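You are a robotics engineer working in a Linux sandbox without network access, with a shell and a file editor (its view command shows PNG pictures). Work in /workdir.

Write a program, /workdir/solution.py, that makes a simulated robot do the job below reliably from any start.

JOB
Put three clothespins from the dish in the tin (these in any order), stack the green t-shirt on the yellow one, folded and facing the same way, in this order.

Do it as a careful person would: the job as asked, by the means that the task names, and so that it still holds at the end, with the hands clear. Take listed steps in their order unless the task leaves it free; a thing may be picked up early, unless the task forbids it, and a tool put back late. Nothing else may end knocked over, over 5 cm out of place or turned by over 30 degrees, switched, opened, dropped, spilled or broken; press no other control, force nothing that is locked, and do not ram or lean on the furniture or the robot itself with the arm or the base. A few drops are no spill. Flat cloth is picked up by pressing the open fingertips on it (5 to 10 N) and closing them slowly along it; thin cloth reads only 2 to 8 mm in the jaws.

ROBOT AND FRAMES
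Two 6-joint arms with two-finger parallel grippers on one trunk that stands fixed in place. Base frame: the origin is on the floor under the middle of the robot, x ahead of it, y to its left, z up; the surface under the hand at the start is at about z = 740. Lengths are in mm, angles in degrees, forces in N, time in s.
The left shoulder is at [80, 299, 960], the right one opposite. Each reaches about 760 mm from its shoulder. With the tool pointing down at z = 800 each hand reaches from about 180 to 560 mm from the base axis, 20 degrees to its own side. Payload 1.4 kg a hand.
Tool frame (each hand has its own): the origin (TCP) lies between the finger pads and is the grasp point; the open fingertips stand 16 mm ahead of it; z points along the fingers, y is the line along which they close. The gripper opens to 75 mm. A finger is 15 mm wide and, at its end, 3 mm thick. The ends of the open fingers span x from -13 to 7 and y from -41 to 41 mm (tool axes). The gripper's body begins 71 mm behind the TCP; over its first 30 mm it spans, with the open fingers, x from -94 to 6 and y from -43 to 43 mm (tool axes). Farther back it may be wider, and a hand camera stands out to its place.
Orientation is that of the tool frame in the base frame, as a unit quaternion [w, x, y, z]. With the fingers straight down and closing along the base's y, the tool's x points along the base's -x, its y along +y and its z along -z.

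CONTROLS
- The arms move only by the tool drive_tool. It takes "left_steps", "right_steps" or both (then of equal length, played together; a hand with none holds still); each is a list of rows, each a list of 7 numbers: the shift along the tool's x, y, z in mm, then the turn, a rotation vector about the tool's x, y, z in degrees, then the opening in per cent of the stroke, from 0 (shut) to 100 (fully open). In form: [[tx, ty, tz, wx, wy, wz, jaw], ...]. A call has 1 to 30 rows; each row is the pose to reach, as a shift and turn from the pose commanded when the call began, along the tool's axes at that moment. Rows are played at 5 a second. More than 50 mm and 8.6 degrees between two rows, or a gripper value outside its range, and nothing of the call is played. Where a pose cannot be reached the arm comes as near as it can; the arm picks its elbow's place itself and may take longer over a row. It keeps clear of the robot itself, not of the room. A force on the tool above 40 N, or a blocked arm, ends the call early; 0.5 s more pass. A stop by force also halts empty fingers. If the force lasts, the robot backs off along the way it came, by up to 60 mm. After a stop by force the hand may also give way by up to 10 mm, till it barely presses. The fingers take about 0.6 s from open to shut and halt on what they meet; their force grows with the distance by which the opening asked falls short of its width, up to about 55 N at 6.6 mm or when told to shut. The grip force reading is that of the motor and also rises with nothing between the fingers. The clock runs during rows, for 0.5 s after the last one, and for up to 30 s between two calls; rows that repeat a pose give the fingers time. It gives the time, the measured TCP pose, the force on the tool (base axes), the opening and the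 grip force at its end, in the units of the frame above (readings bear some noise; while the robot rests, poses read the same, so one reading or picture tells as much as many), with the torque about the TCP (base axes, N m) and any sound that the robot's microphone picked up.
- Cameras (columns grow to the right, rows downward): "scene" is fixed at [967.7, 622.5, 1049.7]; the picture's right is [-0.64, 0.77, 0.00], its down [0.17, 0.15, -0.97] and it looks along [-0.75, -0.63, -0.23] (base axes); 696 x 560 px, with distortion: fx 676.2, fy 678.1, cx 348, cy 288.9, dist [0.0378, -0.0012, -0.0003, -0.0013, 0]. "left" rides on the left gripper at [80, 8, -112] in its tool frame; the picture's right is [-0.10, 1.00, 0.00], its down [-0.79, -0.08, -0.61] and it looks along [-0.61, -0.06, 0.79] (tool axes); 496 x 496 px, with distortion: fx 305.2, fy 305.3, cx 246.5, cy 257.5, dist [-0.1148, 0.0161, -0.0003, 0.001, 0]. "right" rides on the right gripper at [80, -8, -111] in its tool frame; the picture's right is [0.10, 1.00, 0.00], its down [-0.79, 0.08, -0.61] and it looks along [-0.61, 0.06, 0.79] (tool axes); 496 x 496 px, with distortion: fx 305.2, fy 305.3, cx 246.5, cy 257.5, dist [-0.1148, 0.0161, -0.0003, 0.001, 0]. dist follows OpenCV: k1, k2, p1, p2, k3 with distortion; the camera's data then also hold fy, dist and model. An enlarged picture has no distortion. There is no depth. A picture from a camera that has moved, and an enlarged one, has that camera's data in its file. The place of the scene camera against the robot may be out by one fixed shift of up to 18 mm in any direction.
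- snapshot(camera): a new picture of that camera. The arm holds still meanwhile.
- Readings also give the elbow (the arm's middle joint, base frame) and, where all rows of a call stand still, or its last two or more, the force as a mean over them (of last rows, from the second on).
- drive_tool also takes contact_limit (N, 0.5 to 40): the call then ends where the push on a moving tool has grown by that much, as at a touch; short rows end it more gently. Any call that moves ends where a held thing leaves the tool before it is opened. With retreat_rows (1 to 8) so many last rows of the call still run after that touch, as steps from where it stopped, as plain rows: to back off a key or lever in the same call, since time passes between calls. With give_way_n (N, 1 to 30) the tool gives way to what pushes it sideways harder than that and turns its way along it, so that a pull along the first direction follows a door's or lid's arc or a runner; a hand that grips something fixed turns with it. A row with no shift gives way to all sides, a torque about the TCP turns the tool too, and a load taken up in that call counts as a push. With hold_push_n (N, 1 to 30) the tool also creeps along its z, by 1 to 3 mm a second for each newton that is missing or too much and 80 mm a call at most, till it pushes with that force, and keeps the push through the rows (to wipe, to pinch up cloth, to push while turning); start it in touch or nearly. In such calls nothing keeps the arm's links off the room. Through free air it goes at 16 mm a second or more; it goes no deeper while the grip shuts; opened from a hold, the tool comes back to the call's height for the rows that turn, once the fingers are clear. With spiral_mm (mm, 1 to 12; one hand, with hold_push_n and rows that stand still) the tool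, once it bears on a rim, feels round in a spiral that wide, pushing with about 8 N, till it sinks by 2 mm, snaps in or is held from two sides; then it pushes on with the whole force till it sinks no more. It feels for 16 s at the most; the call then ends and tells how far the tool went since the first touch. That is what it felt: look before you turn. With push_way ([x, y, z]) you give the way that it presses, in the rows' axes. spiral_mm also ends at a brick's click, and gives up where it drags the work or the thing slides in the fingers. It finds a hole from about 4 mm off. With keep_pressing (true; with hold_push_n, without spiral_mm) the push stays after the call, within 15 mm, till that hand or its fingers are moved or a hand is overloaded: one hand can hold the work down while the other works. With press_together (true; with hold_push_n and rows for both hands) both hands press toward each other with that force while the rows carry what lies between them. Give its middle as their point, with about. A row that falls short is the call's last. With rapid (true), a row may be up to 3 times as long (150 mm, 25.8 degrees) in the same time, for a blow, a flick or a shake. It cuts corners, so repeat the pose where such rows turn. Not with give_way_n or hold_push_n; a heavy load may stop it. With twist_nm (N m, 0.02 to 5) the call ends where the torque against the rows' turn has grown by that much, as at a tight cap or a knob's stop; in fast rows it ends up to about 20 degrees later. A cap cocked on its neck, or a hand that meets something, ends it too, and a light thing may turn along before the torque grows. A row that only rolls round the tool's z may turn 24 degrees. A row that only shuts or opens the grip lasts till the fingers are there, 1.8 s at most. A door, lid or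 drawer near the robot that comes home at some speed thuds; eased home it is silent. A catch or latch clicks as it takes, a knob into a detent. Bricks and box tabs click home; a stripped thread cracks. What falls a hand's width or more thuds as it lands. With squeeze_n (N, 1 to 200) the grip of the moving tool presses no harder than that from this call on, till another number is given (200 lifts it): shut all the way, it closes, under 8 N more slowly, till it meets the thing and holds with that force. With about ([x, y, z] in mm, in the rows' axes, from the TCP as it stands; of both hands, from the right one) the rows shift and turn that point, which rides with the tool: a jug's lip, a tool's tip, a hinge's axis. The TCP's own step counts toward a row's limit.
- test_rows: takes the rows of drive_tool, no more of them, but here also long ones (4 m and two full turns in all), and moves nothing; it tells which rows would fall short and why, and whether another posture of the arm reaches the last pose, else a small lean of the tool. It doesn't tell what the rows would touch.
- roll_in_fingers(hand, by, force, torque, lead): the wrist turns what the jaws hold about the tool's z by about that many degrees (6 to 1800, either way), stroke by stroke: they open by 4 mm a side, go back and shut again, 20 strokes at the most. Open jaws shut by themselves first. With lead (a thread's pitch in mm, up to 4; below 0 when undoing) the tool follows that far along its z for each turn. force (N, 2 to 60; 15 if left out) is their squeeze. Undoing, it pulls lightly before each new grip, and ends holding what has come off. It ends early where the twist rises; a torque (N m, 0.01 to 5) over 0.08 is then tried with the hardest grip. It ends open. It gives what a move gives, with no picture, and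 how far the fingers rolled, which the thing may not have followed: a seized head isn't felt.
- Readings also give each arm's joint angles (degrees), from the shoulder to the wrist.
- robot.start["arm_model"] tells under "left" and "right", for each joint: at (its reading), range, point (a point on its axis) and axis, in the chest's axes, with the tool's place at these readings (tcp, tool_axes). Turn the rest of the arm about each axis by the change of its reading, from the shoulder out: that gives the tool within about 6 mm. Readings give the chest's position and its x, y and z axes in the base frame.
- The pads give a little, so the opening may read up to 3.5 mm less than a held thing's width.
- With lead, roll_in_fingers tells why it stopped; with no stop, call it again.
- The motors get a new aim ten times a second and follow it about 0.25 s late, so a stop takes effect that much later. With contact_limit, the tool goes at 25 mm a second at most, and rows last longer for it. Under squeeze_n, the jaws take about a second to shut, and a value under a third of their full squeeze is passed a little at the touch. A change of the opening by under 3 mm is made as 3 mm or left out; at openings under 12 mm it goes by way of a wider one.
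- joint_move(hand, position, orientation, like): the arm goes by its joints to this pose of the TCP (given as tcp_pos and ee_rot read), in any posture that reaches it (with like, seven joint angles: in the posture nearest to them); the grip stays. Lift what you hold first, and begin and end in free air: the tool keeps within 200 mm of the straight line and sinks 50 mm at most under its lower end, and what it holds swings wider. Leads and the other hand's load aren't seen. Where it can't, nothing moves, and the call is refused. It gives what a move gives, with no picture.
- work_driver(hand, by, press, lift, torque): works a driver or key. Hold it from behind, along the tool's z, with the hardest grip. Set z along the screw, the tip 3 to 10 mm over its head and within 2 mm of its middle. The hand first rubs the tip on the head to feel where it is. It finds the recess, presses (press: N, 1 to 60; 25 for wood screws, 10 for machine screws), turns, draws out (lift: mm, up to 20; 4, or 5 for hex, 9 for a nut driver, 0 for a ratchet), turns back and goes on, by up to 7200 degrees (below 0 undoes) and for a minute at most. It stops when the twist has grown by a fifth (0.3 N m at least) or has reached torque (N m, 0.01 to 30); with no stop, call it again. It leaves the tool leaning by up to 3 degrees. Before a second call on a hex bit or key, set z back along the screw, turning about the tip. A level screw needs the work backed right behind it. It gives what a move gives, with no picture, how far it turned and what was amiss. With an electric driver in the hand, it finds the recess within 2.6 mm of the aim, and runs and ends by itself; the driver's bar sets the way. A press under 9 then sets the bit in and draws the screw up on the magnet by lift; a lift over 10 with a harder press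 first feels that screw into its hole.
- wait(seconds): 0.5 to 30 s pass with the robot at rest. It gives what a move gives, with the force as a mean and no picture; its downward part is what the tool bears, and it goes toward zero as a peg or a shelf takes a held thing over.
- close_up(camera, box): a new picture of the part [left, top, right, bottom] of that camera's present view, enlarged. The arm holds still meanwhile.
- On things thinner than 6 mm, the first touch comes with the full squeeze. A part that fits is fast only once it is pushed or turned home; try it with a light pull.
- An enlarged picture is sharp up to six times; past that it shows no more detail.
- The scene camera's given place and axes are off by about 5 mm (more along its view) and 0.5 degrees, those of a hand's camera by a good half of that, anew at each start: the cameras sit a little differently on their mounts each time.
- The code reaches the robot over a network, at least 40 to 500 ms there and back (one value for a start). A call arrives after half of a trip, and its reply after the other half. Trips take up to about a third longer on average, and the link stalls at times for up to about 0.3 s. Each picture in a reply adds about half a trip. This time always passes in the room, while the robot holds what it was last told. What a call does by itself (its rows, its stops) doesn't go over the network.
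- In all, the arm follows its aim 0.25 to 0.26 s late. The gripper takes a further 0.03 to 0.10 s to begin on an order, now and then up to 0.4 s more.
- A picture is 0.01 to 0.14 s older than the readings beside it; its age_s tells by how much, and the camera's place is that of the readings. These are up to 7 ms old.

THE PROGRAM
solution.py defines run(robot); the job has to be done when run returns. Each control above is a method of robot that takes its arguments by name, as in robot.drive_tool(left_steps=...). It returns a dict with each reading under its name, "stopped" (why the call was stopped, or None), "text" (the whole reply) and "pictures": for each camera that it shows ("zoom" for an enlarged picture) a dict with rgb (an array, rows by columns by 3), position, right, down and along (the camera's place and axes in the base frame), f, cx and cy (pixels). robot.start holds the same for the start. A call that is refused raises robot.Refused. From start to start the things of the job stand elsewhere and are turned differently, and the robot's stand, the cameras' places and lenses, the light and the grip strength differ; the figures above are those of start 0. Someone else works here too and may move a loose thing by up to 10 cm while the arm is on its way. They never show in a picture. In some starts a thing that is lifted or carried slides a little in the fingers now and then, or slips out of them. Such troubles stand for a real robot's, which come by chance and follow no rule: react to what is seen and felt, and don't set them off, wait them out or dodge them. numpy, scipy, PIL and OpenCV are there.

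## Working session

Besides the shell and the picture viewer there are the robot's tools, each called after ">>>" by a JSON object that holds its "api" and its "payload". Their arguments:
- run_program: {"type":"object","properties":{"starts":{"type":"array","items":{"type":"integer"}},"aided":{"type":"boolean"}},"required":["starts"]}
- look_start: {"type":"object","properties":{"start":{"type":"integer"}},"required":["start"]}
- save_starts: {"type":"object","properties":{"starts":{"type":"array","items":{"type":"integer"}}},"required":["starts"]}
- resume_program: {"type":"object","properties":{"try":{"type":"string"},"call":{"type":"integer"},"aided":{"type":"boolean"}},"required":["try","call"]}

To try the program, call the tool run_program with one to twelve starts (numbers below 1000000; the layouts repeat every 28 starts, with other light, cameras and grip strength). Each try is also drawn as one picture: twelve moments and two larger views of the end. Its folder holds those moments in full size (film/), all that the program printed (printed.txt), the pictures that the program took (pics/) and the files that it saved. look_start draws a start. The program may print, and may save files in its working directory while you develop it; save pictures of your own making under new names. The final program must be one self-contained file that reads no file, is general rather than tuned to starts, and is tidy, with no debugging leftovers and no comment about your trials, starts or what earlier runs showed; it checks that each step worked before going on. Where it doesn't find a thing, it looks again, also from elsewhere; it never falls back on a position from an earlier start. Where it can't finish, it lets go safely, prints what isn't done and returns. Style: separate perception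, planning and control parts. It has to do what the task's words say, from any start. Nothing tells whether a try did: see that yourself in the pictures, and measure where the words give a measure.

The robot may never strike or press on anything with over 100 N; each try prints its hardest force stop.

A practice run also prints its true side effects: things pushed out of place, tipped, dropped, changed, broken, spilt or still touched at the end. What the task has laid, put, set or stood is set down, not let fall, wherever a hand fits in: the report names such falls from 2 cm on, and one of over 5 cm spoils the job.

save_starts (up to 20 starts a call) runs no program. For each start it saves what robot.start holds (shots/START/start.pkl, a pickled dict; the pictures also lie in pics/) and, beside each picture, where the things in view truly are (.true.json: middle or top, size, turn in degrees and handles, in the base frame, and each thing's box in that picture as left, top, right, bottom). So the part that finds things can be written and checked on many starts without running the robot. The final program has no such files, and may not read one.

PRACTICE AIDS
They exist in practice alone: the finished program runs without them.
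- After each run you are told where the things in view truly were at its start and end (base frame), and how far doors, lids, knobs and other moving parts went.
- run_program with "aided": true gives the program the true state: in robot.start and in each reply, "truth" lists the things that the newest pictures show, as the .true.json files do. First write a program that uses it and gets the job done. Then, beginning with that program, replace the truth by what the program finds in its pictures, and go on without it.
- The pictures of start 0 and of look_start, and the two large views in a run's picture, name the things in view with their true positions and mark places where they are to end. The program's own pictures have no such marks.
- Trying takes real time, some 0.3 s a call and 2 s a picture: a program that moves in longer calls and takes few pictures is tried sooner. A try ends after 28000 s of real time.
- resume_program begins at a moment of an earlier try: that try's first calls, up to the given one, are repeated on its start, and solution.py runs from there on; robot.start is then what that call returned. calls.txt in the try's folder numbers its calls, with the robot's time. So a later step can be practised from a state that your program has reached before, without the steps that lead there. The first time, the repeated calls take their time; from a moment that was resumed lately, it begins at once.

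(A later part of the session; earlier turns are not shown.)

```bash
cd /workdir; cat src/00_head.py src/10_geom.py src/20_view.py
```

```text
"""Puts three clothespins in the tin, then spreads, folds and stacks the green t-shirt.

Parts: geometry, perception, planning, control, and the job's steps.
Lengths are in mm and angles in degrees, in the robot's base frame.
"""
from collections import namedtuple

import cv2
import numpy as np
from scipy.optimize import least_squares
from scipy.spatial.transform import Rotation

HANDS = ("left", "right")
OTHER = {"left": "right", "right": "left"}
SIDE = {"left": 1.0, "right": -1.0}
TABLE_Z = 740.0
TIP_AHEAD = 16.0        # fingertips ahead of the TCP
STROKE = 75.0           # widest opening of a gripper
UP = np.array([0.0, 0.0, 1.0])

Step = namedtuple("Step", "point axes opening")


class Failure(Exception):
    """A step that could not be done."""


# ----------------------------------------------------------------------------
# Geometry
# ----------------------------------------------------------------------------

JOINT_LIMITS = np.array([[-145, 170], [-85, 115], [5, 172], [-86, 86], [5, 175], [-115, 115]])
UPPER_ARM, FOREARM, FOREARM_BEND = 264.0, 252.2, 13.76
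WRIST, HAND_LENGTH, HAND_OFFSET = 74.0, 166.3, 44.0
LONGEST_REACH = 506.0   # shoulder to wrist
CAMERA = np.array([80.0, 0.0, -112.0])
TRUNK_FRONT, TRUNK_TOP = 197.0, 886.0   # a hand camera keeps ahead of the one or above the other


def turn(axis, angle):
    c, s = np.cos(np.radians(angle)), np.sin(np.radians(angle))
    if axis == "y":
        return np.array([[c, 0, s], [0, 1, 0], [-s, 0, c]])
    return np.array([[c, -s, 0], [s, c, 0], [0, 0, 1]])


def twist(vector):
    return cv2.Rodrigues(np.radians(np.asarray(vector, float)))[0]


def twist_between(axes, other):
    """The rotation vector, in the first axes, that turns them into the other."""
    return Rotation.from_matrix(axes.T @ other).as_rotvec(degrees=True)


def unit(v):
    v = np.asarray(v, float)
    return v / max(np.linalg.norm(v), 1e-9)


def heading(angle):
    return np.array([np.cos(np.radians(angle)), np.sin(np.radians(angle))])


def angle_of(v):
    return float(np.degrees(np.arctan2(v[1], v[0])))


def normal_of(v):
    """The vector turned a quarter turn to the left."""
    return np.array([-v[1], v[0]])


def wrap(angle, period=360.0):
    return (angle + period / 2) % period - period / 2


def at_height(xy, z):
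    return np.array([xy[0], xy[1], z], float)


def arm_base(hand):
    return np.array([60.0, 300.0 * SIDE[hand]])


def bearing(hand, point):
    return angle_of(np.asarray(point)[:2] - arm_base(hand))


def tool_axes(toward, lean=0.0, yaw=None):
    """Fingers down, leaning toward one direction; the camera looks toward yaw."""
    roll = 0.0 if yaw is None else toward - yaw
    return turn("z", toward) @ turn("y", -lean) @ np.diag([-1.0, 1.0, -1.0]) @ turn("z", roll)


def joint_angles(hand, point, axes):
    """The six joint angles of a tool pose, or None beyond the arm's reach."""
    wrist = point - HAND_LENGTH * axes[:, 2] - HAND_OFFSET * axes[:, 0]
    offset = wrist[:2] - arm_base(hand)
    swing = angle_of(offset)
    local = turn("z", -swing) @ axes
    yaw = np.degrees(np.arcsin(np.clip(local[1, 2], -1, 1)))
    pitch = np.degrees(np.arctan2(-local[2, 2], local[0, 2]))
    out, up = np.array([np.linalg.norm(offset) - 20, wrist[2] - 960]) - WRIST * heading(-pitch)
    span = np.hypot(out, up)
    if not 60 < span < LONGEST_REACH:
        return None
    bend = np.arccos((span ** 2 - UPPER_ARM ** 2 - FOREARM ** 2) / (2 * UPPER_ARM * FOREARM))
    shoulder = np.degrees(np.arctan2(out, up) - np.arctan2(
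        FOREARM * np.sin(bend), UPPER_ARM + FOREARM * np.cos(bend)))
    elbow = np.degrees(bend) + FOREARM_BEND
    rest = (turn("y", pitch) @ turn("z", yaw)).T @ local
    roll = np.degrees(np.arctan2(rest[2, 1], rest[1, 1]))
    side = SIDE[hand]
    return np.array([-side * swing, shoulder, elbow, pitch - shoulder - elbow + 90,
                     90 + side * yaw, -side * roll])


def reachable(hand, point, axes, margin=0.0):
    camera = point + axes @ CAMERA
    if camera[0] < TRUNK_FRONT + margin and camera[2] < TRUNK_TOP + margin:
        return False
    q = joint_angles(hand, point, axes)
    return q is not None and bool(np.all((q > JOINT_LIMITS[:, 0] + margin)
                                         & (q < JOINT_LIMITS[:, 1] - margin)))


def within_reach(hand, point, axes):
    """The tool axes, leaned and rolled just enough for the arm to reach the point."""
    toward = turn("z", bearing(hand, point))
    for lean in sorted(range(-60, 126, 2), key=lambda lean: max(lean, -4 * lean)):
        leaned = toward @ turn("y", -lean) @ toward.T @ axes
        q = joint_angles(hand, point, leaned)
        if q is not None:
            excess = q[-1] - np.clip(q[-1], *(JOINT_LIMITS[-1] + [1, -1]))
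            leaned = leaned @ turn("z", SIDE[hand] * excess)
            if reachable(hand, point, leaned):
                return leaned
    raise Failure(f"the {hand} arm does not reach {np.round(point)}")


def tilt_and_roll(hand, start, goal):
    """The tilt about x and y, then the roll, from one step to another, the way round that the wrist can go."""
    local = start.axes.T @ goal.axes
    tilt = unit(np.cross(UP, local[:, 2])) * np.degrees(np.arccos(np.clip(local[2, 2], -1, 1)))
    roll = angle_of((twist(tilt).T @ local)[:, 0])
    joints = [joint_angles(hand, step.point, step.axes) for step in (start, goal)]
    if all(q is not None for q in joints):
        by_wrist = SIDE[hand] * (joints[0][-1] - joints[1][-1])
        roll = by_wrist + wrap(roll - by_wrist)
    return tilt + roll * UP


# ----------------------------------------------------------------------------
# Perception: pictures, colours and the cameras' true aim
# ----------------------------------------------------------------------------

def gripper_parts(opening):
    """Corner points of the two fingers and of the gripper's body, in the tool's axes."""
    parts = [np.array([[x, y, z] for x in (-94, 6) for y in (-52, 52) for z in (-66, -110)], float)]
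    for side in (-1, 1):
        inner = side * opening / 2
        parts.append(np.array([[x, inner + side * y, z] for z, xs, thickness in
                               ((TIP_AHEAD, (-13, 7), 3), (-71, (-60, 8), 21))
                               for x in xs for y in (0, thickness)]))
    return parts


class View:
    """One picture of a hand camera, with the tool pose at which it was taken."""

    def __init__(self, hand, picture, point, axes, joints, opening):
        self.hand, self.rgb = hand, picture["rgb"]
        self.point, self.axes, self.joints = point, axes, joints
        self.read_position = np.array(picture["position"], float)
        self.read_frame = np.column_stack([picture["right"], picture["down"], picture["along"]])
        self.position, self.frame = self.read_position, self.read_frame
        self.focal = np.array([picture["f"], picture.get("fy", picture["f"])])
        self.centre = np.array([picture["cx"], picture["cy"]])
        self.distortion = np.array(picture.get("dist", np.zeros(5)), float)
        self.clear = self._clear_of_gripper(opening)
        self.table_colour = self._colours = None

    def _clear_of_gripper(self, opening):
        clear = np.ones(self.rgb.shape[:2], np.uint8)
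        for part in gripper_parts(opening):
            corners = self.pixels(part @ self.axes.T + self.point).round().astype(np.int32)
            cv2.fillConvexPoly(clear, cv2.convexHull(corners), 0)
        clear = cv2.erode(clear, disc(8))
        clear[:2] = clear[-2:] = 0
        clear[:, :2] = clear[:, -2:] = 0
        return clear > 0

    def aim(self, error, slack=None):
        """Corrects the camera's pose for the wrist's pitch, yaw and roll error and its mount."""
        before_roll = self.axes @ turn("z", SIDE[self.hand] * self.joints[-1])
        shift = twist(before_roll @ (error[:3] if slack is None else error[:3] + slack))
        self.frame = shift @ self.read_frame
        self.position = self.point + shift @ (self.read_position - self.point + self.axes @ error[3:6])
        return self

    def rays(self, pixels):
        matrix = np.array([[self.focal[0], 0, self.centre[0]], [0, self.focal[1], self.centre[1]], [0, 0, 1]])
        flat = cv2.undistortPoints(np.float64(pixels).reshape(-1, 1, 2), matrix, self.distortion)
        return np.column_stack([flat.reshape(-1, 2), np.ones(len(flat))])

    def hit(self, rays, z):
        """Where rays (camera axes) meet a level plane."""
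        way = rays @ self.frame.T
        return self.position[:2] + way[:, :2] * ((z - self.position[2]) / np.minimum(way[:, 2], -0.02))[:, None]

    def pixels(self, points):
        local = (points - self.position) @ self.frame
        flat = local[..., :2] / np.maximum(local[..., 2:], 1.0)
        radius = np.minimum((flat ** 2).sum(-1, keepdims=True), 3.0)
        return flat * (1 + self.distortion[0] * radius + self.distortion[1] * radius ** 2) * self.focal + self.centre

    def find_table_colour(self):
        smooth = self.rgb.astype(np.float32) + 4
        red, blue = np.log(smooth[..., 0] / smooth[..., 1]), np.log(smooth[..., 2] / smooth[..., 1])
        wood = self.clear & (red > -0.02) & (red < 0.36) & (blue < -0.12) & (blue > -0.58)
        if wood.sum() < 500:
            return np.array([190.0, 168.0, 125.0])
        wood &= smooth[..., 1] > 0.8 * np.percentile(smooth[wood, 1], 85)
        return np.median(smooth[wood], axis=0)

    def colours(self):
        """Redness, blueness and brightness of each pixel, measured against the table top."""
        if self._colours is None:
            if self.table_colour is None:
                self.table_colour = self.find_table_colour()
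            shade = (cv2.GaussianBlur(self.rgb.astype(np.float32), (0, 0), 0.8) + 4) / self.table_colour
            self._colours = np.log(shade[..., 0] / shade[..., 1]), np.log(shade[..., 2] / shade[..., 1]), shade[..., 1]
        return self._colours

    def mask(self, colour):
        red, blue, light = self.colours()
        found = {
            "green": lambda: (red < -0.24) & (blue < 0.12),
            "red": lambda: red > 0.5,
            "blue": lambda: (red < -0.2) & (blue > 0.22) & (light > 0.33),
            "yellow": lambda: (blue < -0.3) & (red > -0.1) & (red < 0.12 - 0.12 * blue) & (light > 0.4),
            "grey": lambda: (red > -0.19) & (red < 0.03) & (blue > 0.085) & (light > 0.4),
            "wood": lambda: (np.abs(red) < 0.12) & (blue > -0.25) & (blue < 0.13) & (light > 0.45),
        }[colour]()
        return found & self.clear


def blobs(mask, least_area=20):
    """The connected parts of a mask, largest first."""
    count, labels, stats, _ = cv2.connectedComponentsWithStats(mask.astype(np.uint8))
    order = sorted(range(1, count), key=lambda k: -stats[k, cv2.CC_STAT_AREA])
    return [labels == k for k in order if stats[k, cv2.CC_STAT_AREA] >= least_area]


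def disc(radius):
    size = 2 * int(round(radius)) + 1
    return cv2.getStructuringElement(cv2.MORPH_ELLIPSE, (size, size))


def grown(mask, radius):
    return cv2.dilate(mask.astype(np.uint8), disc(radius)) > 0


def shrunk(mask, radius):
    return cv2.erode(mask.astype(np.uint8), disc(radius)) > 0


def outline_of(mask):
    contours, _ = cv2.findContours(mask.astype(np.uint8), cv2.RETR_EXTERNAL, cv2.CHAIN_APPROX_NONE)
    return max(contours, key=cv2.contourArea)[:, 0]


def filled(mask):
    result = np.zeros(mask.shape, np.uint8)
    contours, _ = cv2.findContours(mask.astype(np.uint8), cv2.RETR_EXTERNAL, cv2.CHAIN_APPROX_NONE)
    cv2.drawContours(result, contours, -1, 1, -1)
    return result > 0


COMPASS = np.array([heading(a) for a in range(0, 360, 15)])
LANDMARKS = {"blue": (TABLE_Z + 2, TABLE_Z + 8), "yellow": (TABLE_Z + 28, TABLE_Z + 38)}
EDGE_BANDS = {"near": (120.0, 400.0), "far": (680.0, 1500.0)}


class Sighting:
    """The outline of the dish (blue) or of the pile's top shirt (yellow) in one view."""

    def __init__(self, view, colour, mask):
        self.view, self.colour = view, colour
        hidden = grown(~view.clear | view.mask("green"), 4)
        hull = cv2.convexHull(outline_of(mask))[:, 0]
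        self.rays = view.rays(hull)
        free = ~hidden[hull[:, 1], hull[:, 0]]
        valid = free[(view.hit(self.rays, LANDMARKS[colour][1]) @ COMPASS.T).argmax(0)]
        self.valid = valid[:12] & valid[12:]

    def extents(self):
        """How far the thing reaches in each compass direction."""
        return np.min([(self.view.hit(self.rays, z) @ COMPASS.T).max(0) for z in LANDMARKS[self.colour]], axis=0)

    def middles(self):
        extents = self.extents()
        return (extents[:12] - extents[12:]) / 2

    def widths(self):
        extents = self.extents()
        return extents[:12] + extents[12:]


def sight(view, colour):
    """The dish or the yellow shirt in a view, told by colour and size."""
    mask = view.mask(colour)
    if colour == "blue":
        mask = (mask | (view.mask("red") & grown(mask, 6))) & ~grown(shrunk(view.mask("yellow"), 2), 25)
        mask = shrunk(grown(mask, 2), 2)
    for blob in blobs(grown(shrunk(mask, 1), 1), 300)[:3]:
        flat = view.hit(view.rays(outline_of(blob)), LANDMARKS[colour][1])
        area, middle = cv2.contourArea(flat.astype(np.float32)), flat.mean(0)
        least, most = (7000, 30000) if colour == "blue" else (14000, 70000)
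        if least < area < most and 250 < middle[0] < 800:
            return Sighting(view, colour, blob)
    return None


def table_edges(view):
    """Rays to the table's near and far edge, as far as the view shows them."""
    wood = view.mask("wood")
    rim = np.zeros(wood.shape, np.uint8)
    for blob in blobs(grown(shrunk(wood, 2), 2), 1500):
        cv2.polylines(rim, [outline_of(blob)], True, 1)
    rim[grown(~view.clear, 3)] = 0
    rows, columns = np.nonzero(rim)
    if len(rows) < 50:
        return {}
    rays = view.rays(np.column_stack([columns, rows]))
    flat = view.hit(rays, TABLE_Z)
    rng, edges = np.random.default_rng(0), {}
    for name, (least, most) in EDGE_BANDS.items():
        band = np.flatnonzero((flat[:, 0] > least) & (flat[:, 0] < most))
        if len(band) < 80:
            continue
        first, second = rng.choice(band, (2, 300))
        run = flat[first] - flat[second]
        lengthwise = (np.abs(run[:, 1]) > 120) & (np.abs(run[:, 0]) < 0.3 * np.abs(run[:, 1]))
        if not lengthwise.any():
            continue
        planes = np.cross(rays[first], rays[second])[lengthwise]
        planes /= np.linalg.norm(planes, axis=1, keepdims=True)
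        offsets = planes @ rays.T * view.focal[0]
        beyond = np.minimum((offsets > 4).mean(1), (offsets < -4).mean(1))
        support = (np.abs(offsets[:, band]) < 1.0) & (beyond < 0.04)[:, None]
        best = band[support[support.sum(1).argmax()]]
        if len(best) >= 80:
            best = best[np.argsort(flat[best, 1])]
            edges[name] = np.array([rays[part].mean(0) for part in np.array_split(best, 6)])
    return edges


class Calibration:
    """What is wrong with the hand cameras' read poses, found from the table's edges, dish and pile."""

    ERROR_SPREAD = np.array([4.0, 4.0, 4.0, 2.5, 2.5, 2.5])
    SLACK = 0.3

    def __init__(self, views):
        self.error = {hand: np.zeros(6) for hand in HANDS}
        self.table = np.array([260.0, 950.0, 0.0])
        self.sightings = [s for view in views for s in (sight(view, "blue"), sight(view, "yellow")) if s is not None]
        self.table_colour = {hand: np.median([v.table_colour for v in views if v.hand == hand], axis=0) for hand in HANDS}
        self._drop_partly_hidden()
        edges = [table_edges(view) for view in views]

        def misfit(x, scale):
            self.error = {"left": x[:6] * self.ERROR_SPREAD, "right": x[6:12] * self.ERROR_SPREAD}
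            self.table = np.array([260.0, 950.0, 0.0]) + x[12:15] * [100, 200, 6]
            parts = []
            for k, view in enumerate(views):
                view.aim(self.error[view.hand], x[15 + 3 * k:18 + 3 * k] * self.SLACK)
                parts.append(self._edge_misfit(view, edges[k]))
            for colour in LANDMARKS:
                group = [s for s in self.sightings if s.colour == colour]
                if len(group) > 1:
                    middles, valid = np.array([s.middles() for s in group]), np.array([s.valid for s in group])
                    mean = (middles * valid).sum(0) / np.maximum(valid.sum(0), 1)
                    parts.append((middles - mean)[valid] / 2.0)
            return np.concatenate([soft(np.concatenate(parts), scale), x])

        x = np.zeros(15 + 3 * len(views))
        for scale in (20.0, 4.0, 1.5):
            x = least_squares(misfit, x, args=(scale,), max_nfev=8).x
        self.residual = float(np.median(np.abs(misfit(x, 1.5)[:-len(x)])))

    def _drop_partly_hidden(self):
        for colour in LANDMARKS:
            group = [s for s in self.sightings if s.colour == colour]
            if len(group) > 2:
                widths = np.ma.array([s.widths() for s in group], mask=[~s.valid for s in group])
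                usual = np.ma.median(widths, axis=0).filled(1.0)
                for s in group:
                    s.valid &= np.abs(s.widths() / usual - 1) < 0.15

    def _edge_misfit(self, view, edges):
        """How far, in half pixels, the seen edges lie from the table's."""
        parts = [np.zeros(0)]
        for name, rays in edges.items():
            anchor = np.array([self.table[0 if name == "near" else 1], 0.0, TABLE_Z])
            plane = unit(np.cross(anchor - view.position, np.append(heading(90 + self.table[2]), 0.0)))
            parts.append(rays @ view.frame.T @ plane * view.focal[0] * 2)
        return np.concatenate(parts)

    def apply(self, view):
        """Aims a new view and tells it the table's colour."""
        view.table_colour = self.table_colour[view.hand]
        return view.aim(self.error[view.hand])

    def refine(self, view):
        """Aims a view of the table, with a last correction from the table's edges."""
        error, edges = self.error[view.hand], table_edges(self.apply(view))

        def misfit(x):
            view.aim(error, x * self.SLACK)
            return np.concatenate([soft(self._edge_misfit(view, edges), 3.0), x])

        misfit(least_squares(misfit, np.zeros(3), max_nfev=8).x)
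        return view

    def near_edge(self, y):
        return self.table[0] - y * np.tan(np.radians(self.table[2]))


def soft(residuals, scale):
    """Residuals whose squares grow only slowly past scale, so that outliers count little."""
    return np.sign(residuals) * scale * np.sqrt(np.log1p((residuals / scale) ** 2))
```

```bash
cd /workdir; cat src/30_ground.py src/40_plan.py src/50_control.py
```

```text
# ----------------------------------------------------------------------------
# Perception: the shirt as seen from above
# ----------------------------------------------------------------------------

CELL = 2.0
GRID_ORIGIN = np.array([120.0, -660.0])
GRID = np.moveaxis(np.mgrid[0:410, 0:660], 0, -1) * CELL + GRID_ORIGIN


def grid_points(cells):
    """Places on the table of cells given as (column, row)."""
    return np.asarray(cells)[..., ::-1] * CELL + GRID_ORIGIN


def grid_cells(points):
    return ((np.asarray(points) - GRID_ORIGIN) / CELL)[..., ::-1]


def grid_values(field, points):
    cells = np.round(grid_cells(points)).astype(int)
    return field[np.clip(cells[..., 1], 0, field.shape[0] - 1), np.clip(cells[..., 0], 0, field.shape[1] - 1)]


def from_above(view, image, z):
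    """A picture or mask laid on the grid, as if all that it shows lay at one height."""
    points = np.dstack([GRID, np.full(GRID.shape[:2], z)])
    pixels = view.pixels(points).astype(np.float32)
    pixels[(points - view.position) @ view.frame[:, 2] < 30] = -9
    return cv2.remap(image.astype(np.float32), pixels[..., 0], pixels[..., 1], cv2.INTER_LINEAR)


def shirt_masks(view):
    """The green shirt with its print, and the print alone, in a picture."""
    green = view.mask("green")
    cloth = sum(blobs(grown(shrunk(green, 1), 1), 60), np.zeros(green.shape, int)) > 0
    beside, emblem = grown(cloth, 3), np.zeros(green.shape, bool)
    for blob in blobs(view.mask("red"), 12):
        rim = grown(blob, 2) & ~blob & view.clear
        if beside[rim].mean() > 0.35:
            emblem |= blob
    return filled(shrunk(grown(cloth | emblem, 2), 2)), emblem


class Silhouette:
    """The part of the table that every view shows covered by the shirt."""

    def __init__(self, views, z=TABLE_Z + 5):
        self.views = views
        covered, bare, emblem = (np.zeros(GRID.shape[:2]) for _ in range(3))
        for view in views:
            cloth, red = shirt_masks(view)
            seen = from_above(view, view.clear, z) > 0.99
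            hit = from_above(view, cloth, z) > 0.5
            covered += seen & hit
            bare += seen & ~hit
            emblem += from_above(view, red, z) > 0.5
        self.unseen = covered + bare == 0
        parts = blobs(grown(shrunk(covered > 4 * bare, 1), 1), 1500)
        if not parts:
            raise Failure("the green t-shirt is not to be seen")
        self.mask = filled(shrunk(grown(parts[0], 2), 2))
        self.emblem = self.mask & (emblem > 0.5 * covered)
        self.area = self.mask.sum() * CELL ** 2
        self.middle = GRID[self.mask].mean(0)
        self.outline = grid_points(outline_of(self.mask))
        self.depth = cv2.distanceTransform(self.mask.astype(np.uint8), cv2.DIST_L2, 5) * CELL

    def tip(self, direction):
        """The outline's farthest point in a direction."""
        return self.outline[(self.outline @ direction).argmax()]

    def inside(self, tip, distance=22.0):
        """The place that lies deepest in the cloth at some distance from a tip."""
        ring = tip + distance * np.array([heading(a) for a in range(0, 360, 5)])
        return ring[grid_values(self.depth, ring).argmax()]


def sample(view, image, points):
    """The values that a picture or mask has where the view shows some points; 0 outside of it."""
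    pixels = np.round(view.pixels(points)).astype(int)
    inside = np.all((pixels >= 0) & (pixels < image.shape[::-1]), axis=-1)
    inside &= (points - view.position) @ view.frame[:, 2] > 30
    pixels = pixels * inside[..., None]
    return image[pixels[..., 1], pixels[..., 0]] * inside


def lowest_height(view, holder):
    """How far down the shirt hangs from a hand, by one view from the side."""
    across = np.append(normal_of(unit(holder[:2] - view.position[:2])), 0.0)
    drop, side = np.mgrid[0:640:3, -150:150:3]
    points = holder + side[..., None] * across - drop[..., None] * UP
    parts = blobs(sample(view, shirt_masks(view)[0], points), 60)
    if not parts:
        raise Failure("no t-shirt hangs from the hand")
    return points[parts[0], 2].min()


def lowest_corner(views, holder, height, depth=24.0):
    """The place some way above the lowest point of the hanging shirt, carved out by several views."""
    offsets = np.moveaxis(np.mgrid[-140:140:4, -140:140:4, -64:100:4], 0, -1)
    points = at_height(holder, height) + offsets
    solid, seen = np.ones(points.shape[:3], bool), np.zeros(points.shape[:3], int)
    for view in views:
        clear = sample(view, view.clear, points)
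        solid &= sample(view, grown(shirt_masks(view)[0], 3), points) | ~clear
        seen += clear
    cloud = points[solid & (seen == len(views))]
    if len(cloud) < 60:
        raise Failure("the t-shirt's lowest corner is not to be seen")
    cloud = cloud[np.argsort(cloud[:, 2], kind="stable")]
    tip = cloud[5:25][np.linalg.norm(cloud[5:25, None] - cloud[:40], axis=-1).sum(1).argmin()]
    near = cloud[(np.linalg.norm(cloud[:, :2] - tip[:2], axis=1) < 28) & (cloud[:, 2] < tip[2] + depth)]
    return at_height(near.mean(0), tip[2] + depth - 6)


# ----------------------------------------------------------------------------
# Planning: poses of the hands
# ----------------------------------------------------------------------------

class Box(namedtuple("Box", "middle yaw size top")):
    """A thing that stands on the table; its first side lies along yaw."""

    def axes(self):
        return np.array([heading(self.yaw), heading(self.yaw + 90)])

    def corners(self):
        return self.middle + np.array([[1, 1], [-1, 1], [-1, -1], [1, -1]]) * self.size / 2 @ self.axes()

    def distance(self, points):
        beyond = np.abs((np.asarray(points)[..., :2] - self.middle) @ self.axes().T) - np.array(self.size) / 2
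        return np.linalg.norm(np.maximum(beyond, 0), axis=-1)


def hand_points(step):
    """Points all over the outside of a gripper and its camera."""
    body, *fingers = gripper_parts(step.opening)
    shares = np.linspace(0, 1, 9)[:, None, None]
    points = [(finger[:4] + shares * (finger[4:] - finger[:4])).reshape(-1, 3) for finger in fingers]
    points.append((body[:4] + shares * (body[4:] - body[:4])).reshape(-1, 3))
    points.append(np.array([[80 + x, y, -112 + z] for x in (-20, 20) for y in (-28, 28) for z in (-20, 20)]))
    return np.concatenate(points) @ step.axes.T + step.point


def is_clear(step, boxes, margin=7.0):
    points = hand_points(step)
    return not any(np.any((box.distance(points) < margin) & (points[:, 2] < box.top + margin)) for box in boxes)


def tips_at(spot, z, axes, opening):
    """The step that sets the fingertips at a spot and height."""
    return Step(at_height(spot, z) - TIP_AHEAD * axes[:, 2] - 7 * min(axes[2, 0], 0) * UP, axes, opening)


def plan_pinch(hand, spot, opening, yaw, play, boxes, z=TABLE_Z):
    """The handiest pose with both fingertips level at a spot, and its cost; None if there is none."""
    choices = [(abs(off) + abs(lean), yaw + off, lean) for off in range(-play, play + 1, 5) for lean in range(-12, 49, 2)]
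    for cost, toward, lean in sorted(choices):
        step = tips_at(spot, z, tool_axes(toward, lean), opening)
        if all(reachable(hand, step.point + rise * UP, step.axes, 2) for rise in (0, 30)) and is_clear(step, boxes):
            return step, cost
    return None


# ----------------------------------------------------------------------------
# Control
# ----------------------------------------------------------------------------

class Arms:
    """Moves the hands along routes of steps and keeps the newest readings."""

    ROW_SHIFT, ROW_TURN, MOST_ROWS, ROWS_A_SECOND = 49.0, 8.4, 30, 5

    def __init__(self, robot):
        self.robot, self.readings = robot, robot.start
        self.aim = {hand: Step(*self.pose(hand), self.opening(hand)) for hand in HANDS}

    def pose(self, hand):
        w, x, y, z = self.readings[hand + "_ee_rot"]
        return np.array(self.readings[hand + "_tcp_pos"], float), Rotation.from_quat([x, y, z, w]).as_matrix()

    def point(self, hand):
        return self.pose(hand)[0]

    def opening(self, hand):
        return float(self.readings[hand + "_grip_width"])

    def view(self, hand):
        picture = self.robot.snapshot(camera=hand)["pictures"][hand]
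        return View(hand, picture, *self.pose(hand), self.readings[hand + "_joint angles"], self.opening(hand))

    def step(self, hand, shift=(0, 0, 0), opening=None):
        """The hand's present aim, shifted or with another opening."""
        aim = self.aim[hand]
        return Step(aim.point + shift, aim.axes, aim.opening if opening is None else opening)

    def move(self, routes, speed=240.0, rest=0, **options):
        """Follows a route of steps with each hand, in time with one another."""
        rows = [{hand: self.aim[hand] for hand in routes}]
        for leg in zip(*routes.values()):
            goals = {hand: self._settled(hand, step) for hand, step in zip(routes, leg)}
            for row in self._between(rows[-1], goals, min(speed / self.ROWS_A_SECOND, self.ROW_SHIFT)):
                row = {hand: self._settled(hand, step) for hand, step in row.items()}
                rows += self._between(rows[-1], row, self.ROW_SHIFT)
        rows = rows[1:] + rows[-1:] * rest
        for first in range(0, len(rows), self.MOST_ROWS):
            self._play(rows[first:first + self.MOST_ROWS], options)

    @staticmethod
    def _settled(hand, step):
        return step._replace(axes=within_reach(hand, step.point, step.axes))

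    def _between(self, starts, goals, stride):
        turns = {hand: tilt_and_roll(hand, starts[hand], goals[hand]) for hand in goals}
        count = int(np.ceil(max(max(np.linalg.norm(goals[hand].point - starts[hand].point) / stride,
                                    np.linalg.norm(turns[hand]) / self.ROW_TURN, 1.0) for hand in goals) - 1e-6))
        return [{hand: Step(start.point + share * (goals[hand].point - start.point),
                            start.axes @ twist(share * turns[hand] * [1, 1, 0]) @ turn("z", share * turns[hand][2]),
                            start.opening + share * (goals[hand].opening - start.opening))
                 for hand, start in starts.items()} for share in np.arange(1, count + 1) / count]

    def _play(self, rows, options):
        steps = {}
        for hand in rows[0]:
            aim = self.aim[hand]
            steps[hand + "_steps"] = [
                [*((row[hand].point - aim.point) @ aim.axes).tolist(), *twist_between(aim.axes, row[hand].axes).tolist(),
                 float(np.clip(100 * row[hand].opening / STROKE, 0, 100))] for row in rows]
        self.readings = self.robot.drive_tool(**steps, **options)
        trouble = self.readings["stopped"] or next((key for key in self.readings if "out of reach" in key), None)
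        for hand, goal in rows[-1].items():
            if trouble:
                shut = self.aim[hand].opening == 0 and self.opening(hand) < 12
                goal = Step(*self.pose(hand), 0.0 if shut else self.opening(hand))
            self.aim[hand] = goal
        if trouble:
            raise Failure(f"a move was stopped: {trouble}")
```

```bash
cd /workdir; cat exp/dev.py exp/job.py
```

```text
# ---- development harness ----
import pickle, time, builtins, traceback
np.set_printoptions(precision=1, suppress=True, linewidth=200)
_LOG = open('log.txt', 'w')
def log(*a): builtins.print(*a, file=_LOG, flush=True)
class Recorder:
    def __init__(s, robot):
        s.robot, s.start, s.Refused, s.calls, s.last = robot, robot.start, robot.Refused, [], robot.start
        s.truth = {t['name']: t for t in robot.start.get('truth', [])}; s.t0 = time.time(); s.n = 0
    def __getattr__(s, name):
        def call(**kw):
            rep = getattr(s.robot, name)(**kw); s.n += 1
            for t in rep.get('truth', []): s.truth[t['name']] = t
            if 'left_tcp_pos' in rep:
                s.last = rep
                log(f"#{s.n} t={rep['time_s']} real={time.time()-s.t0:.0f} rows={max([len(v) for k, v in kw.items() if k.endswith('_steps')] + [0])}",
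                    *[f"{h[0].upper()} {np.array(rep[h+'_tcp_pos'])} w{rep[h+'_grip_width']} F{np.array(rep[h+'_wrist_force'])}" for h in HANDS if h + '_steps' in kw], rep['stopped'] or '')
            s.calls.append((name, kw, {k: v for k, v in rep.items() if k != 'pictures'},
                            {c: {k: v for k, v in p.items() if k != 'rgb'} for c, p in rep.get('pictures', {}).items()}))
            return rep
        return call
    def dump(s): pickle.dump(s.calls, open('log.pkl', 'wb'))
def ortho(views, z=745):
    acc, wt = 0, 0
    for v in views:
        w = from_above(v, cv2.distanceTransform(v.clear.astype(np.uint8), cv2.DIST_L2, 3).clip(0, 25) / 25, z)
        d = np.linalg.norm(GRID - v.position[:2], axis=-1)
        w = w * np.exp(-d / 25.) + 1e-30 * 0
        acc = acc + from_above(v, v.rgb, z) * w[..., None]; wt = wt + w
    return np.ascontiguousarray((acc / np.maximum(wt, 1e-30)[..., None])[..., ::-1].astype(np.uint8))
def draw(sil, marks=(), truth=None, lines=()):
    im = ortho(sil.views)
    cv2.polylines(im, [grid_cells(sil.outline).astype(np.int32)], True, (255, 255, 255), 1)
    for l in lines: cv2.polylines(im, [grid_cells(l).astype(np.int32)], True, (255, 0, 255), 1)
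    for m in marks: cv2.drawMarker(im, tuple(int(c) for c in grid_cells(np.array(m)[:2])), (0, 255, 255), cv2.MARKER_CROSS, 10, 2)
    if truth and 'own_corners' in truth:
        for p, c in zip(truth['own_corners'] + [truth['neck']], [(255, 0, 0), (255, 200, 0), (0, 0, 255), (255, 0, 255), (0, 0, 0)]):
            cv2.circle(im, tuple(int(c) for c in grid_cells(np.array(p[:2]))), 4, c, 2)
    return im[::-1, ::-1][40:380, 90:570]
_N = [0]
def keep(tag, sil, marks=(), truth=None, lines=()):
    _N[0] += 1
    cv2.imwrite(f'top{_N[0]:02d}_{tag}.jpg', draw(sil, marks, truth, lines))
    pickle.dump(dict(mask=np.packbits(sil.mask), emblem=np.packbits(sil.emblem), unseen=np.packbits(sil.unseen), truth=truth, marks=marks,
                     views=[(v.hand, v.position, v.frame, v.point, v.axes, v.joints, getattr(v, 'n', None)) for v in sil.views]), open(f'top{_N[0]:02d}_{tag}.pkl', 'wb'))
    log('LOOK', _N[0], tag, 'area', round(sil.area), 'middle', sil.middle, 'emblem', sil.emblem.sum() * 4, truth and {k: truth.get(k) for k in ('own_corners', 'neck', 'lies_open', 'top_z')})
_view = Arms.view
def _numbered(self, hand):
    v = _view(self, hand); v.n = self.robot.n; return v
Arms.view = _numbered
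def run(robot):
    rec = Recorder(robot)
    try: go(rec)
    except Exception: log(traceback.format_exc()); builtins.print(traceback.format_exc()[-300:])
    finally: rec.dump()
A = np.array
def air(hand, x, y, z, lean=0.0, yaw=None, opening=STROKE):
    p = A([x, y, z], float)
    return Step(p, tool_axes(bearing(hand, p), lean, yaw), opening)
def pinch_step(hand, spot, opening, z=TABLE_Z):
    for lean in range(0, 52, 3):
        axes = tool_axes(bearing(hand, spot), lean)
        point = at_height(spot, z) - axes @ [0, 0, TIP_AHEAD] + UP * 7 * np.sin(np.radians(lean))
        if reachable(hand, point, axes, 2) and reachable(hand, point + 30 * UP, axes, 2): return Step(point, axes, opening), lean
    return None, 99
class Job:
    def __init__(s, robot):
        s.r = robot; s.arms = Arms(robot); a = s.arms
        views = [a.view(h) for h in HANDS]
        for l, r in (((300, 170, 1060, 12, 0), (300, -170, 1060, 12, 0)), ((360, 330, 980, 0, -25), (340, -330, 1000, 0, 0)),
                     ((400, 200, 930, 0, 35), (380, -200, 950, 5, -45)), ((300, 280, 1000, 20, 5), (300, -60, 1040, 15, 30))):
            a.move({'left': [air('left', *l)], 'right': [air('right', *r)]}, rest=1); views += [a.view(h) for h in HANDS]
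        s.cal = Calibration(views); log('cal', s.cal.error, s.cal.table, s.cal.residual)
        T = robot.truth; s.lane = (T['folded yellow t-shirt']['centre'][1] + 105, T['tin']['centre'][1] - 72); s.y0 = np.mean(s.lane); log('lane', s.lane)
    def level(s, hand, step):
        q = joint_angles(hand, step.point, step.axes)
        shift = twist(step.axes @ turn('z', SIDE[hand] * q[-1]) @ s.cal.error[hand][:3])
        return step._replace(axes=shift.T @ step.axes)
    def look(s):
        views = []
        for x, z, lean in ((290, 1060, 8), (480, 1050, 22)):
            s.arms.move({h: [air(h, x, s.y0 + SIDE[h] * 135, z, lean, 0.0)] for h in HANDS}, rest=1)
            views += [s.cal.refine(s.arms.view(h)) for h in HANDS]
        return Silhouette(views)
    def park(s, h): return air(h, 300, s.y0 + SIDE[h] * 400, 1000, 0)
    def pinch(s, spots, opening=50.0):
        a = s.arms
        goal = {h: s.level(h, pinch_step(h, p, opening)[0]) for h, p in spots.items()}
        idle = {h: [s.park(h)] * 2 for h in HANDS if h not in spots}
        if idle: a.move({h: v[:1] for h, v in idle.items()})
        a.move({h: [g._replace(point=g.point + UP * 150), g._replace(point=g.point + UP * 45)] for h, g in goal.items()})
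        a.move({h: [g._replace(point=g.point - UP * 5)] for h, g in goal.items()}, speed=90)
        log('pinch gap', {h: (a.point(h) - a.aim[h].point) for h in goal})
        dz = {h: np.clip(a.point(h)[2] - a.aim[h].point[2] - 5.5, -4, 20) for h in goal}
        a.move({h: [a.step(h, UP * (dz[h] + 0.3 * (k % 2)), opening * (1 - k / 5)) for k in range(1, 6)] +
                   [a.step(h, UP * (dz[h] + 0.3), 0.0), a.step(h, UP * (dz[h] + 2), 0.0), a.step(h, UP * 40, 0.0)] for h in goal})
        got = {h: a.opening(h) > 1.2 for h in goal}; log('GOT', got, {h: a.opening(h) for h in goal})
        return got
    def release(s):
        a = s.arms; hands = [h for h in HANDS if a.aim[h].opening == 0]
        a.move({h: [a.step(h, UP * .3, 20), a.step(h, UP * 0, 45), a.step(h, UP * 5, 55), a.step(h, UP * 25 - 40 * a.aim[h].axes[:, 2], 55), a.step(h, UP * 170 - 40 * a.aim[h].axes[:, 2], STROKE)] for h in hands})
    def hand_for(s, p): return min(HANDS, key=lambda h: np.linalg.norm(p - arm_base(h)))
    def trail(s, h):
        a = s.arms; g = SIDE[h]
        start, end = A([600, s.y0 + g * 110]), A([330, s.y0 - g * 150])
        p = a.aim[h].point; mid = (p[:2] + A([470, s.y0])) / 2
        def at(xy, z, lean): return air(h, *xy, z, lean, None, 0.0)
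        def on(f): return start + f * (end - start)
        a.move({h: [at(mid, 1020, 35), at(A([540, s.y0 + g * 60]), 1280, 80), at(start, 1300, 90), at(on(.25), 1200, 70), at(on(.5), 1080, 45), at(on(.75), 880, 20), at(on(.9), 810, 10), at(on(1), 775, 5)]})
        s.release()
        return unit(start - end)
    def spread(s, gap0):
        a = s.arms
        def wide(d, x, z, lean): return {h: air(h, x, s.y0 + SIDE[h] * d / 2, z, lean, None, 0.0) for h in HANDS}
        def go(*W, **kw): a.move({h: [w[h] for w in W] for h in HANDS}, **kw)
        d = max(gap0 - 20, 200)
        go(wide(d - 20, 450, 1000, 30), wide(d, 480, 1230, 70))
        while d < 640:
            d += 40; go(wide(d, 480, 1230, 70))
            gap = a.point('left')[1] - a.point('right')[1]; log('gap', d, gap)
            if d - gap > 8: break
        d = gap - 0.25 * (d - gap); e = min(d, s.lane[1] - s.lane[0] - 50)
        go(wide(d, 690, 1200, 80), wide(d, 670, 1130, 70), wide(d, 480, 930, 40), wide((d + e) / 2, 380, 840, 15), wide(e, 320, 778, 5))
        s.release()
    def two(s, p, q):
        p, q = sorted((p, q), key=lambda v: -v[1])
        got = s.pinch({'left': p, 'right': q})
        if all(got.values()): s.spread(np.linalg.norm(p - q))
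        else: s.release()
        return all(got.values())
def pinch_at(hand, spot, opening, yaws, z=TABLE_Z):
    """best level-tipped pose among camera directions"""
    best = None
    for cost, yaw in yaws:
        for lean in range(0, 52, 2):
            axes = tool_axes(yaw, lean)
            point = at_height(spot, z) - axes @ [0, 0, TIP_AHEAD] + UP * 7 * np.sin(np.radians(lean))
            if reachable(hand, point, axes, 2) and reachable(hand, point + 30 * UP, axes, 2):
                if best is None or cost + lean < best[0]: best = (cost + lean, Step(point, axes, opening), yaw, lean)
                break
    log('pinch_at', hand, spot, best and best[2:]); return best[1]
def near(yaw, tol, w=1.0): return [(abs(o) * w, yaw + o) for o in range(-tol, tol + 1, 5)]
def grab(s, goal, rows=3, press=5.5):
    a = s.arms; goal = {h: s.level(h, g) for h, g in goal.items()}
    idle = {h: [s.park(h)] for h in HANDS if h not in goal}
    if idle: a.move(idle)
    a.move({h: [g._replace(point=g.point + UP * 130), g._replace(point=g.point + UP * 45)] for h, g in goal.items()})
    a.move({h: [g._replace(point=g.point - UP * press)] for h, g in goal.items()}, speed=90)
    log('pinch gap', {h: (a.point(h) - a.aim[h].point) for h in goal})
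    dz = {h: np.clip(a.point(h)[2] - a.aim[h].point[2] - press, -4, 20) for h in goal}
    def row(h, k): return a.step(h, UP * dz[h] + a.aim[h].axes[:, 0] * [1, 1, 0] * 1.3 * (-1) ** k, max(0, goal[h].opening * (1 - k / rows)))
    try: a.move({h: [row(h, k) for k in range(1, rows + 3)] + [a.step(h, UP * (dz[h] + 12), 0.0)] for h in goal})
    except Failure as e:
        log('closing', e); a.move({h: [a.step(h, UP * -3, 0.0), a.step(h, 0 * UP, 0.0), a.step(h, UP * -3, 0.0), a.step(h, UP * 8, 0.0)] for h in goal})
    log('GOT', {h: a.opening(h) for h in goal})
    return all(a.opening(h) > 1.2 for h in goal)
def let_go(s, away=None, opening=30):
    a = s.arms; hands = [h for h in HANDS if a.aim[h].opening == 0]
    away = {h: at_height(away[h], 0) if away else np.zeros(3) for h in hands}
    a.move({h: [a.step(h, UP * 3, opening), a.step(h, UP * 6 + away[h] * .3, opening), a.step(h, UP * 12 + away[h] * .7, opening), a.step(h, UP * 40 + away[h], opening), a.step(h, UP * 170 + away[h], opening)] for h in hands})
def flip(s, moves, rise=0.65, end_z=10, over=0.0, tilt=None, turn_by=None):
    """moves: hand -> shift of the pinched spot"""
    a = s.arms; routes = {}
    for h, d in moves.items():
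        r = np.linalg.norm(d) / 2; g = a.aim[h]; z0 = g.point[2]; R = []
        for t in np.linspace(0, np.pi, 8)[1:]:
            f = (1 - np.cos(t)) / 2; f = .5 * f + .5 * t / np.pi
            axes = g.axes if tilt is None else twist(A(tilt[h]) * f) @ g.axes
            R.append(Step(g.point + at_height(d * f, 0) + UP * (rise * r * np.sin(t) + end_z * f), axes, 0.0))
        routes[h] = R
    a.move(routes, speed=170)
    let_go(s, {h: unit(d) * 15 for h, d in moves.items()})
def taut(s, d, x, z, lean, y0):
    a = s.arms
    while d < 640:
        a.move({h: [air(h, x, y0 + SIDE[h] * d / 2, z, lean, None, 0.0)] for h in HANDS})
        gap = a.point('left')[1] - a.point('right')[1]; log('gap', d, gap)
        if d - gap > 7: break
        d += 22
    return gap - 0.25 * (d - gap)
def frame(T):
    H = A(T['own_corners'])[:2, :2]; hem = H.mean(0); u = normal_of(unit(H[0] - H[1]))
    if u @ (A(T['neck'][:2]) - hem) > 0: u = -u
    return hem, u, normal_of(u)
_Z = [0]
def peek(j, tag, p, half=170, cam='scene'):
    """dev close-up of a place"""
    if cam == 'scene':
        c = dict(position=[967.7, 622.5, 1049.7]) if 0 else j.scene
    else: c = j.r.snapshot(camera=cam)['pictures'][cam]
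    l = (A(p, float) - c['position']) @ np.column_stack([c['right'], c['down'], c['along']]); H, W = c['rgb'].shape[:2]
    q = l[:2] / l[2]; q = q * (1 + c['dist'][0] * q @ q)
    u, v = q * c['f'] + [c['cx'], c['cy']]; r = half / l[2] * c['f']
    u, v = np.clip(u, r, W - r), np.clip(v, r * .75, H - r * .75)
    im = j.r.close_up(camera=cam, box=[int(u - r), int(v - .75 * r), int(u + r), int(v + .75 * r)])['pictures']['zoom']['rgb']
    _Z[0] += 1; cv2.imwrite(f'z{_Z[0]:02d}_{tag}.jpg', im[..., ::-1])
def flip2(s, moves, rise=0.65, end_z=10, tilt=None, sweep=45, tag=None, opening=24):
    a = s.arms; routes = {}
    for h, d in moves.items():
        r = np.linalg.norm(d) / 2; g = a.aim[h]; R = []; tip = g.point + g.axes[:, 2] * TIP_AHEAD
        for t in np.linspace(0, np.pi, 8)[1:]:
            f = (1 - np.cos(t)) / 2; f = .5 * f + .5 * t / np.pi
            axes = g.axes if tilt is None else twist(A(tilt[h]) * f) @ g.axes
            R.append(Step(tip + at_height(d * f, 0) + UP * (rise * r * np.sin(t) + end_z * f) - axes[:, 2] * TIP_AHEAD, axes, 0.0))
        routes[h] = R
    a.move(routes, speed=170)
    mid = np.mean([a.aim[h].point for h in moves], 0)
    if tag: peek(s, tag + '_held', mid)
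    w = {h: at_height(unit(d), 0) for h, d in moves.items()}
    a.move({h: [a.step(h, w[h] * 3, opening), a.step(h, w[h] * 8, opening), a.step(h, w[h] * sweep / 2, opening), a.step(h, w[h] * sweep, opening), a.step(h, w[h] * (sweep + 5) + UP * 30, opening), a.step(h, w[h] * sweep * .5 + UP * 170, opening)] for h in moves})
    if tag: peek(s, tag + '_free', mid)
def transfer(j, spot, out, pile, yaw, length=229, tag='tr'):
    a = j.arms; h = 'right'
    grab(j, {h: pinch_at(h, spot, 60, near(angle_of(out) + 90, 30, 1.5))})
    peek(j, tag + '_got', a.aim[h].point)
    g = a.aim[h]; top = TABLE_Z + 42; f = heading(yaw); p0 = g.point[:2]
    turnby = yaw - angle_of(out); ax = tool_axes(yaw + 90, 0)
    def at(xy, z): return Step(at_height(xy, z), ax, 0.0)
    a.move({h: [Step(at_height(p0 - out * 40, 850), g.axes, 0.), Step(at_height(p0 - out * 120, 950), g.axes, 0.), at(p0 - out * 170, 1015), at(p0 - out * 170, 1060)]}, speed=150)
    peek(j, tag + '_hang', a.aim[h].point - UP * 130, 220)
    near_end = pile - f * (length / 2 - 12)
    a.move({h: [at(near_end + f * 225, 1060), at(near_end + f * 225, top + length + 15), at(near_end + f * 190, top + length - 30), at(near_end + f * 95, top + 125), at(near_end + f * 25, top + 58), at(near_end, top + 30)]}, speed=120)
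    w = at_height(-f, 0)
    a.move({h: [a.step(h, w * 3, 30), a.step(h, w * 8, 40), a.step(h, w * 30, 40), a.step(h, w * 55 + UP * 5, 40), a.step(h, w * 60 + UP * 170, 60)]})
def pile_views(j, pile):
    a = j.arms
    for k, (dx, dy, z, lean, yaw) in enumerate([(-90, 0, 1000, 0, 0), (-20, 190, 900, 35, -90), (-230, 0, 880, 40, 0)]):
        a.move({'right': [air('right', pile[0] + dx, pile[1] + dy, z, 0)._replace(axes=tool_axes(yaw, lean))]}, rest=1)
        peek(j, f'pile{k}', at_height(pile, 790), 190, 'right')
def best_pinch(spot, opening, yaws, hands=HANDS):
    opts = []
    for h in hands:
        try:
            st = pinch_at(h, spot, opening, yaws); opts.append((np.degrees(np.arccos(-st.axes[2, 2])), h, st))
        except TypeError: pass
    return opts
def last_inside(sil, start, way, n=300):
    line = start + way * np.arange(n)[:, None]; return line[grid_values(sil.mask, line)][-1]
def true_boxes(T):
    B = []
    for n, pad in (('tin', 0), ('folded yellow t-shirt', 0), ('folded blue t-shirt', 0), ('washing basket', 0)):
        if n in T: t = T[n]; B.append(Box(A(t['centre'][:2]), t['yaw'], A(t['size'][:2]), t['foot_top_z'][1]))
    return B
def edge_pinch(j, h, edge, inward, opening, yaw, play, first=10):
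    for d in range(first, 70, 3):
        r = plan_pinch(h, edge + inward * d, opening, yaw, play, true_boxes(j.r.truth))
        if r: log('pinch_at', h, edge, d, r[1]); return r[0], edge + inward * d
def tipstep(p, z, axes, opening=0.0): return Step(at_height(p, z) - TIP_AHEAD * axes[:, 2], axes, opening)
def push_pile(j, pile, u, shift):
    a = j.arms; h = 'right'; v = normal_of(u); w = v * np.sign(shift @ v)
    p = pile - w * (95 + 7)
    lean = next(l for l in range(-8, 40, 2) if all(reachable(h, *tipstep(q, z, tool_axes(angle_of(-w), l))[:2], 3) for q in (p - w * 30, p + shift) for z in (748, 790)))
    ax = tool_axes(angle_of(-w), lean); log('push lean', lean)
    S = lambda q, z: j.level(h, tipstep(q, z, ax, STROKE)) if z < 800 else tipstep(q, z, ax, STROKE)
    a.move({h: [S(p - w * 30, 900), S(p - w * 30, 790)]})
    a.move({h: [S(p - w * 30, 748), S(p - w * 5, 748), S(p + shift, 748)]}, speed=70, rest=1)
    a.move({h: [S(p + shift - w * 25, 750), S(p + shift - w * 30, 900)]})
def transfer2(j, corners, u, pile, yaw, length=229, tag='tr'):
    a = j.arms; v = normal_of(u); top = TABLE_Z + 42; f = heading(yaw); g = normal_of(f)
    P = {h: corners[h] - u * 12 - v * SIDE[h] * 20 for h in HANDS}; d = np.linalg.norm(P['left'] - P['right']); c = (P['left'] + P['right']) / 2
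    ax = lambda h, y, lean: tool_axes(y - SIDE[h] * 90, lean)
    grab(j, {h: tips_at(P[h], TABLE_Z, ax(h, angle_of(u), 28), 50) for h in HANDS})
    peek(j, tag + '_got', at_height(c, 760))
    def go(W, **kw): a.move({h: [tipstep(q + normal_of(heading(y)) * SIDE[h] * d / 2, z, ax(h, y, 28)) for q, z, y in W] for h in HANDS}, **kw)
    y0 = angle_of(u); go([(c - u * 35, 830, y0), (c - u * 100, 930, y0), (c - u * 140, 1000, y0), (c - u * 120, 1040, y0)], speed=150)
    peek(j, tag + '_hang', at_height(c - u * 120, 910), 220)
    n = pile - f * (length / 2 - 8)
    go([(n + f * 205, 1040, yaw), (n + f * 205, top + length - 5, yaw), (n + f * 175, top + length - 45, yaw), (n + f * 90, top + 110, yaw), (n + f * 25, top + 42, yaw), (n, top + 14, yaw)], speed=120)
    w = at_height(-f, 0)
    a.move({h: [a.step(h, w * 3, 30), a.step(h, w * 6 + UP * 5, 40), a.step(h, w * 8 + UP * 40 - a.aim[h].axes[:, 2] * 20, 40), a.step(h, w * 8 + UP * 120 - a.aim[h].axes[:, 2] * 80, 60)] for h in HANDS})
    a.move({'left': [j.park('left')]})
def pile_views(j, pile):
    a = j.arms
    for k, (dx, dy, z, lean, yaw) in enumerate([(-70, 0, 1000, 0, 0), (-20, 190, 900, 35, -90)]):
        a.move({'right': [air('right', pile[0] + dx, pile[1] + dy, z, 0)._replace(axes=tool_axes(yaw, lean))]}, rest=1)
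        peek(j, f'pile{k}', at_height(pile, 790), 190, 'right')
```

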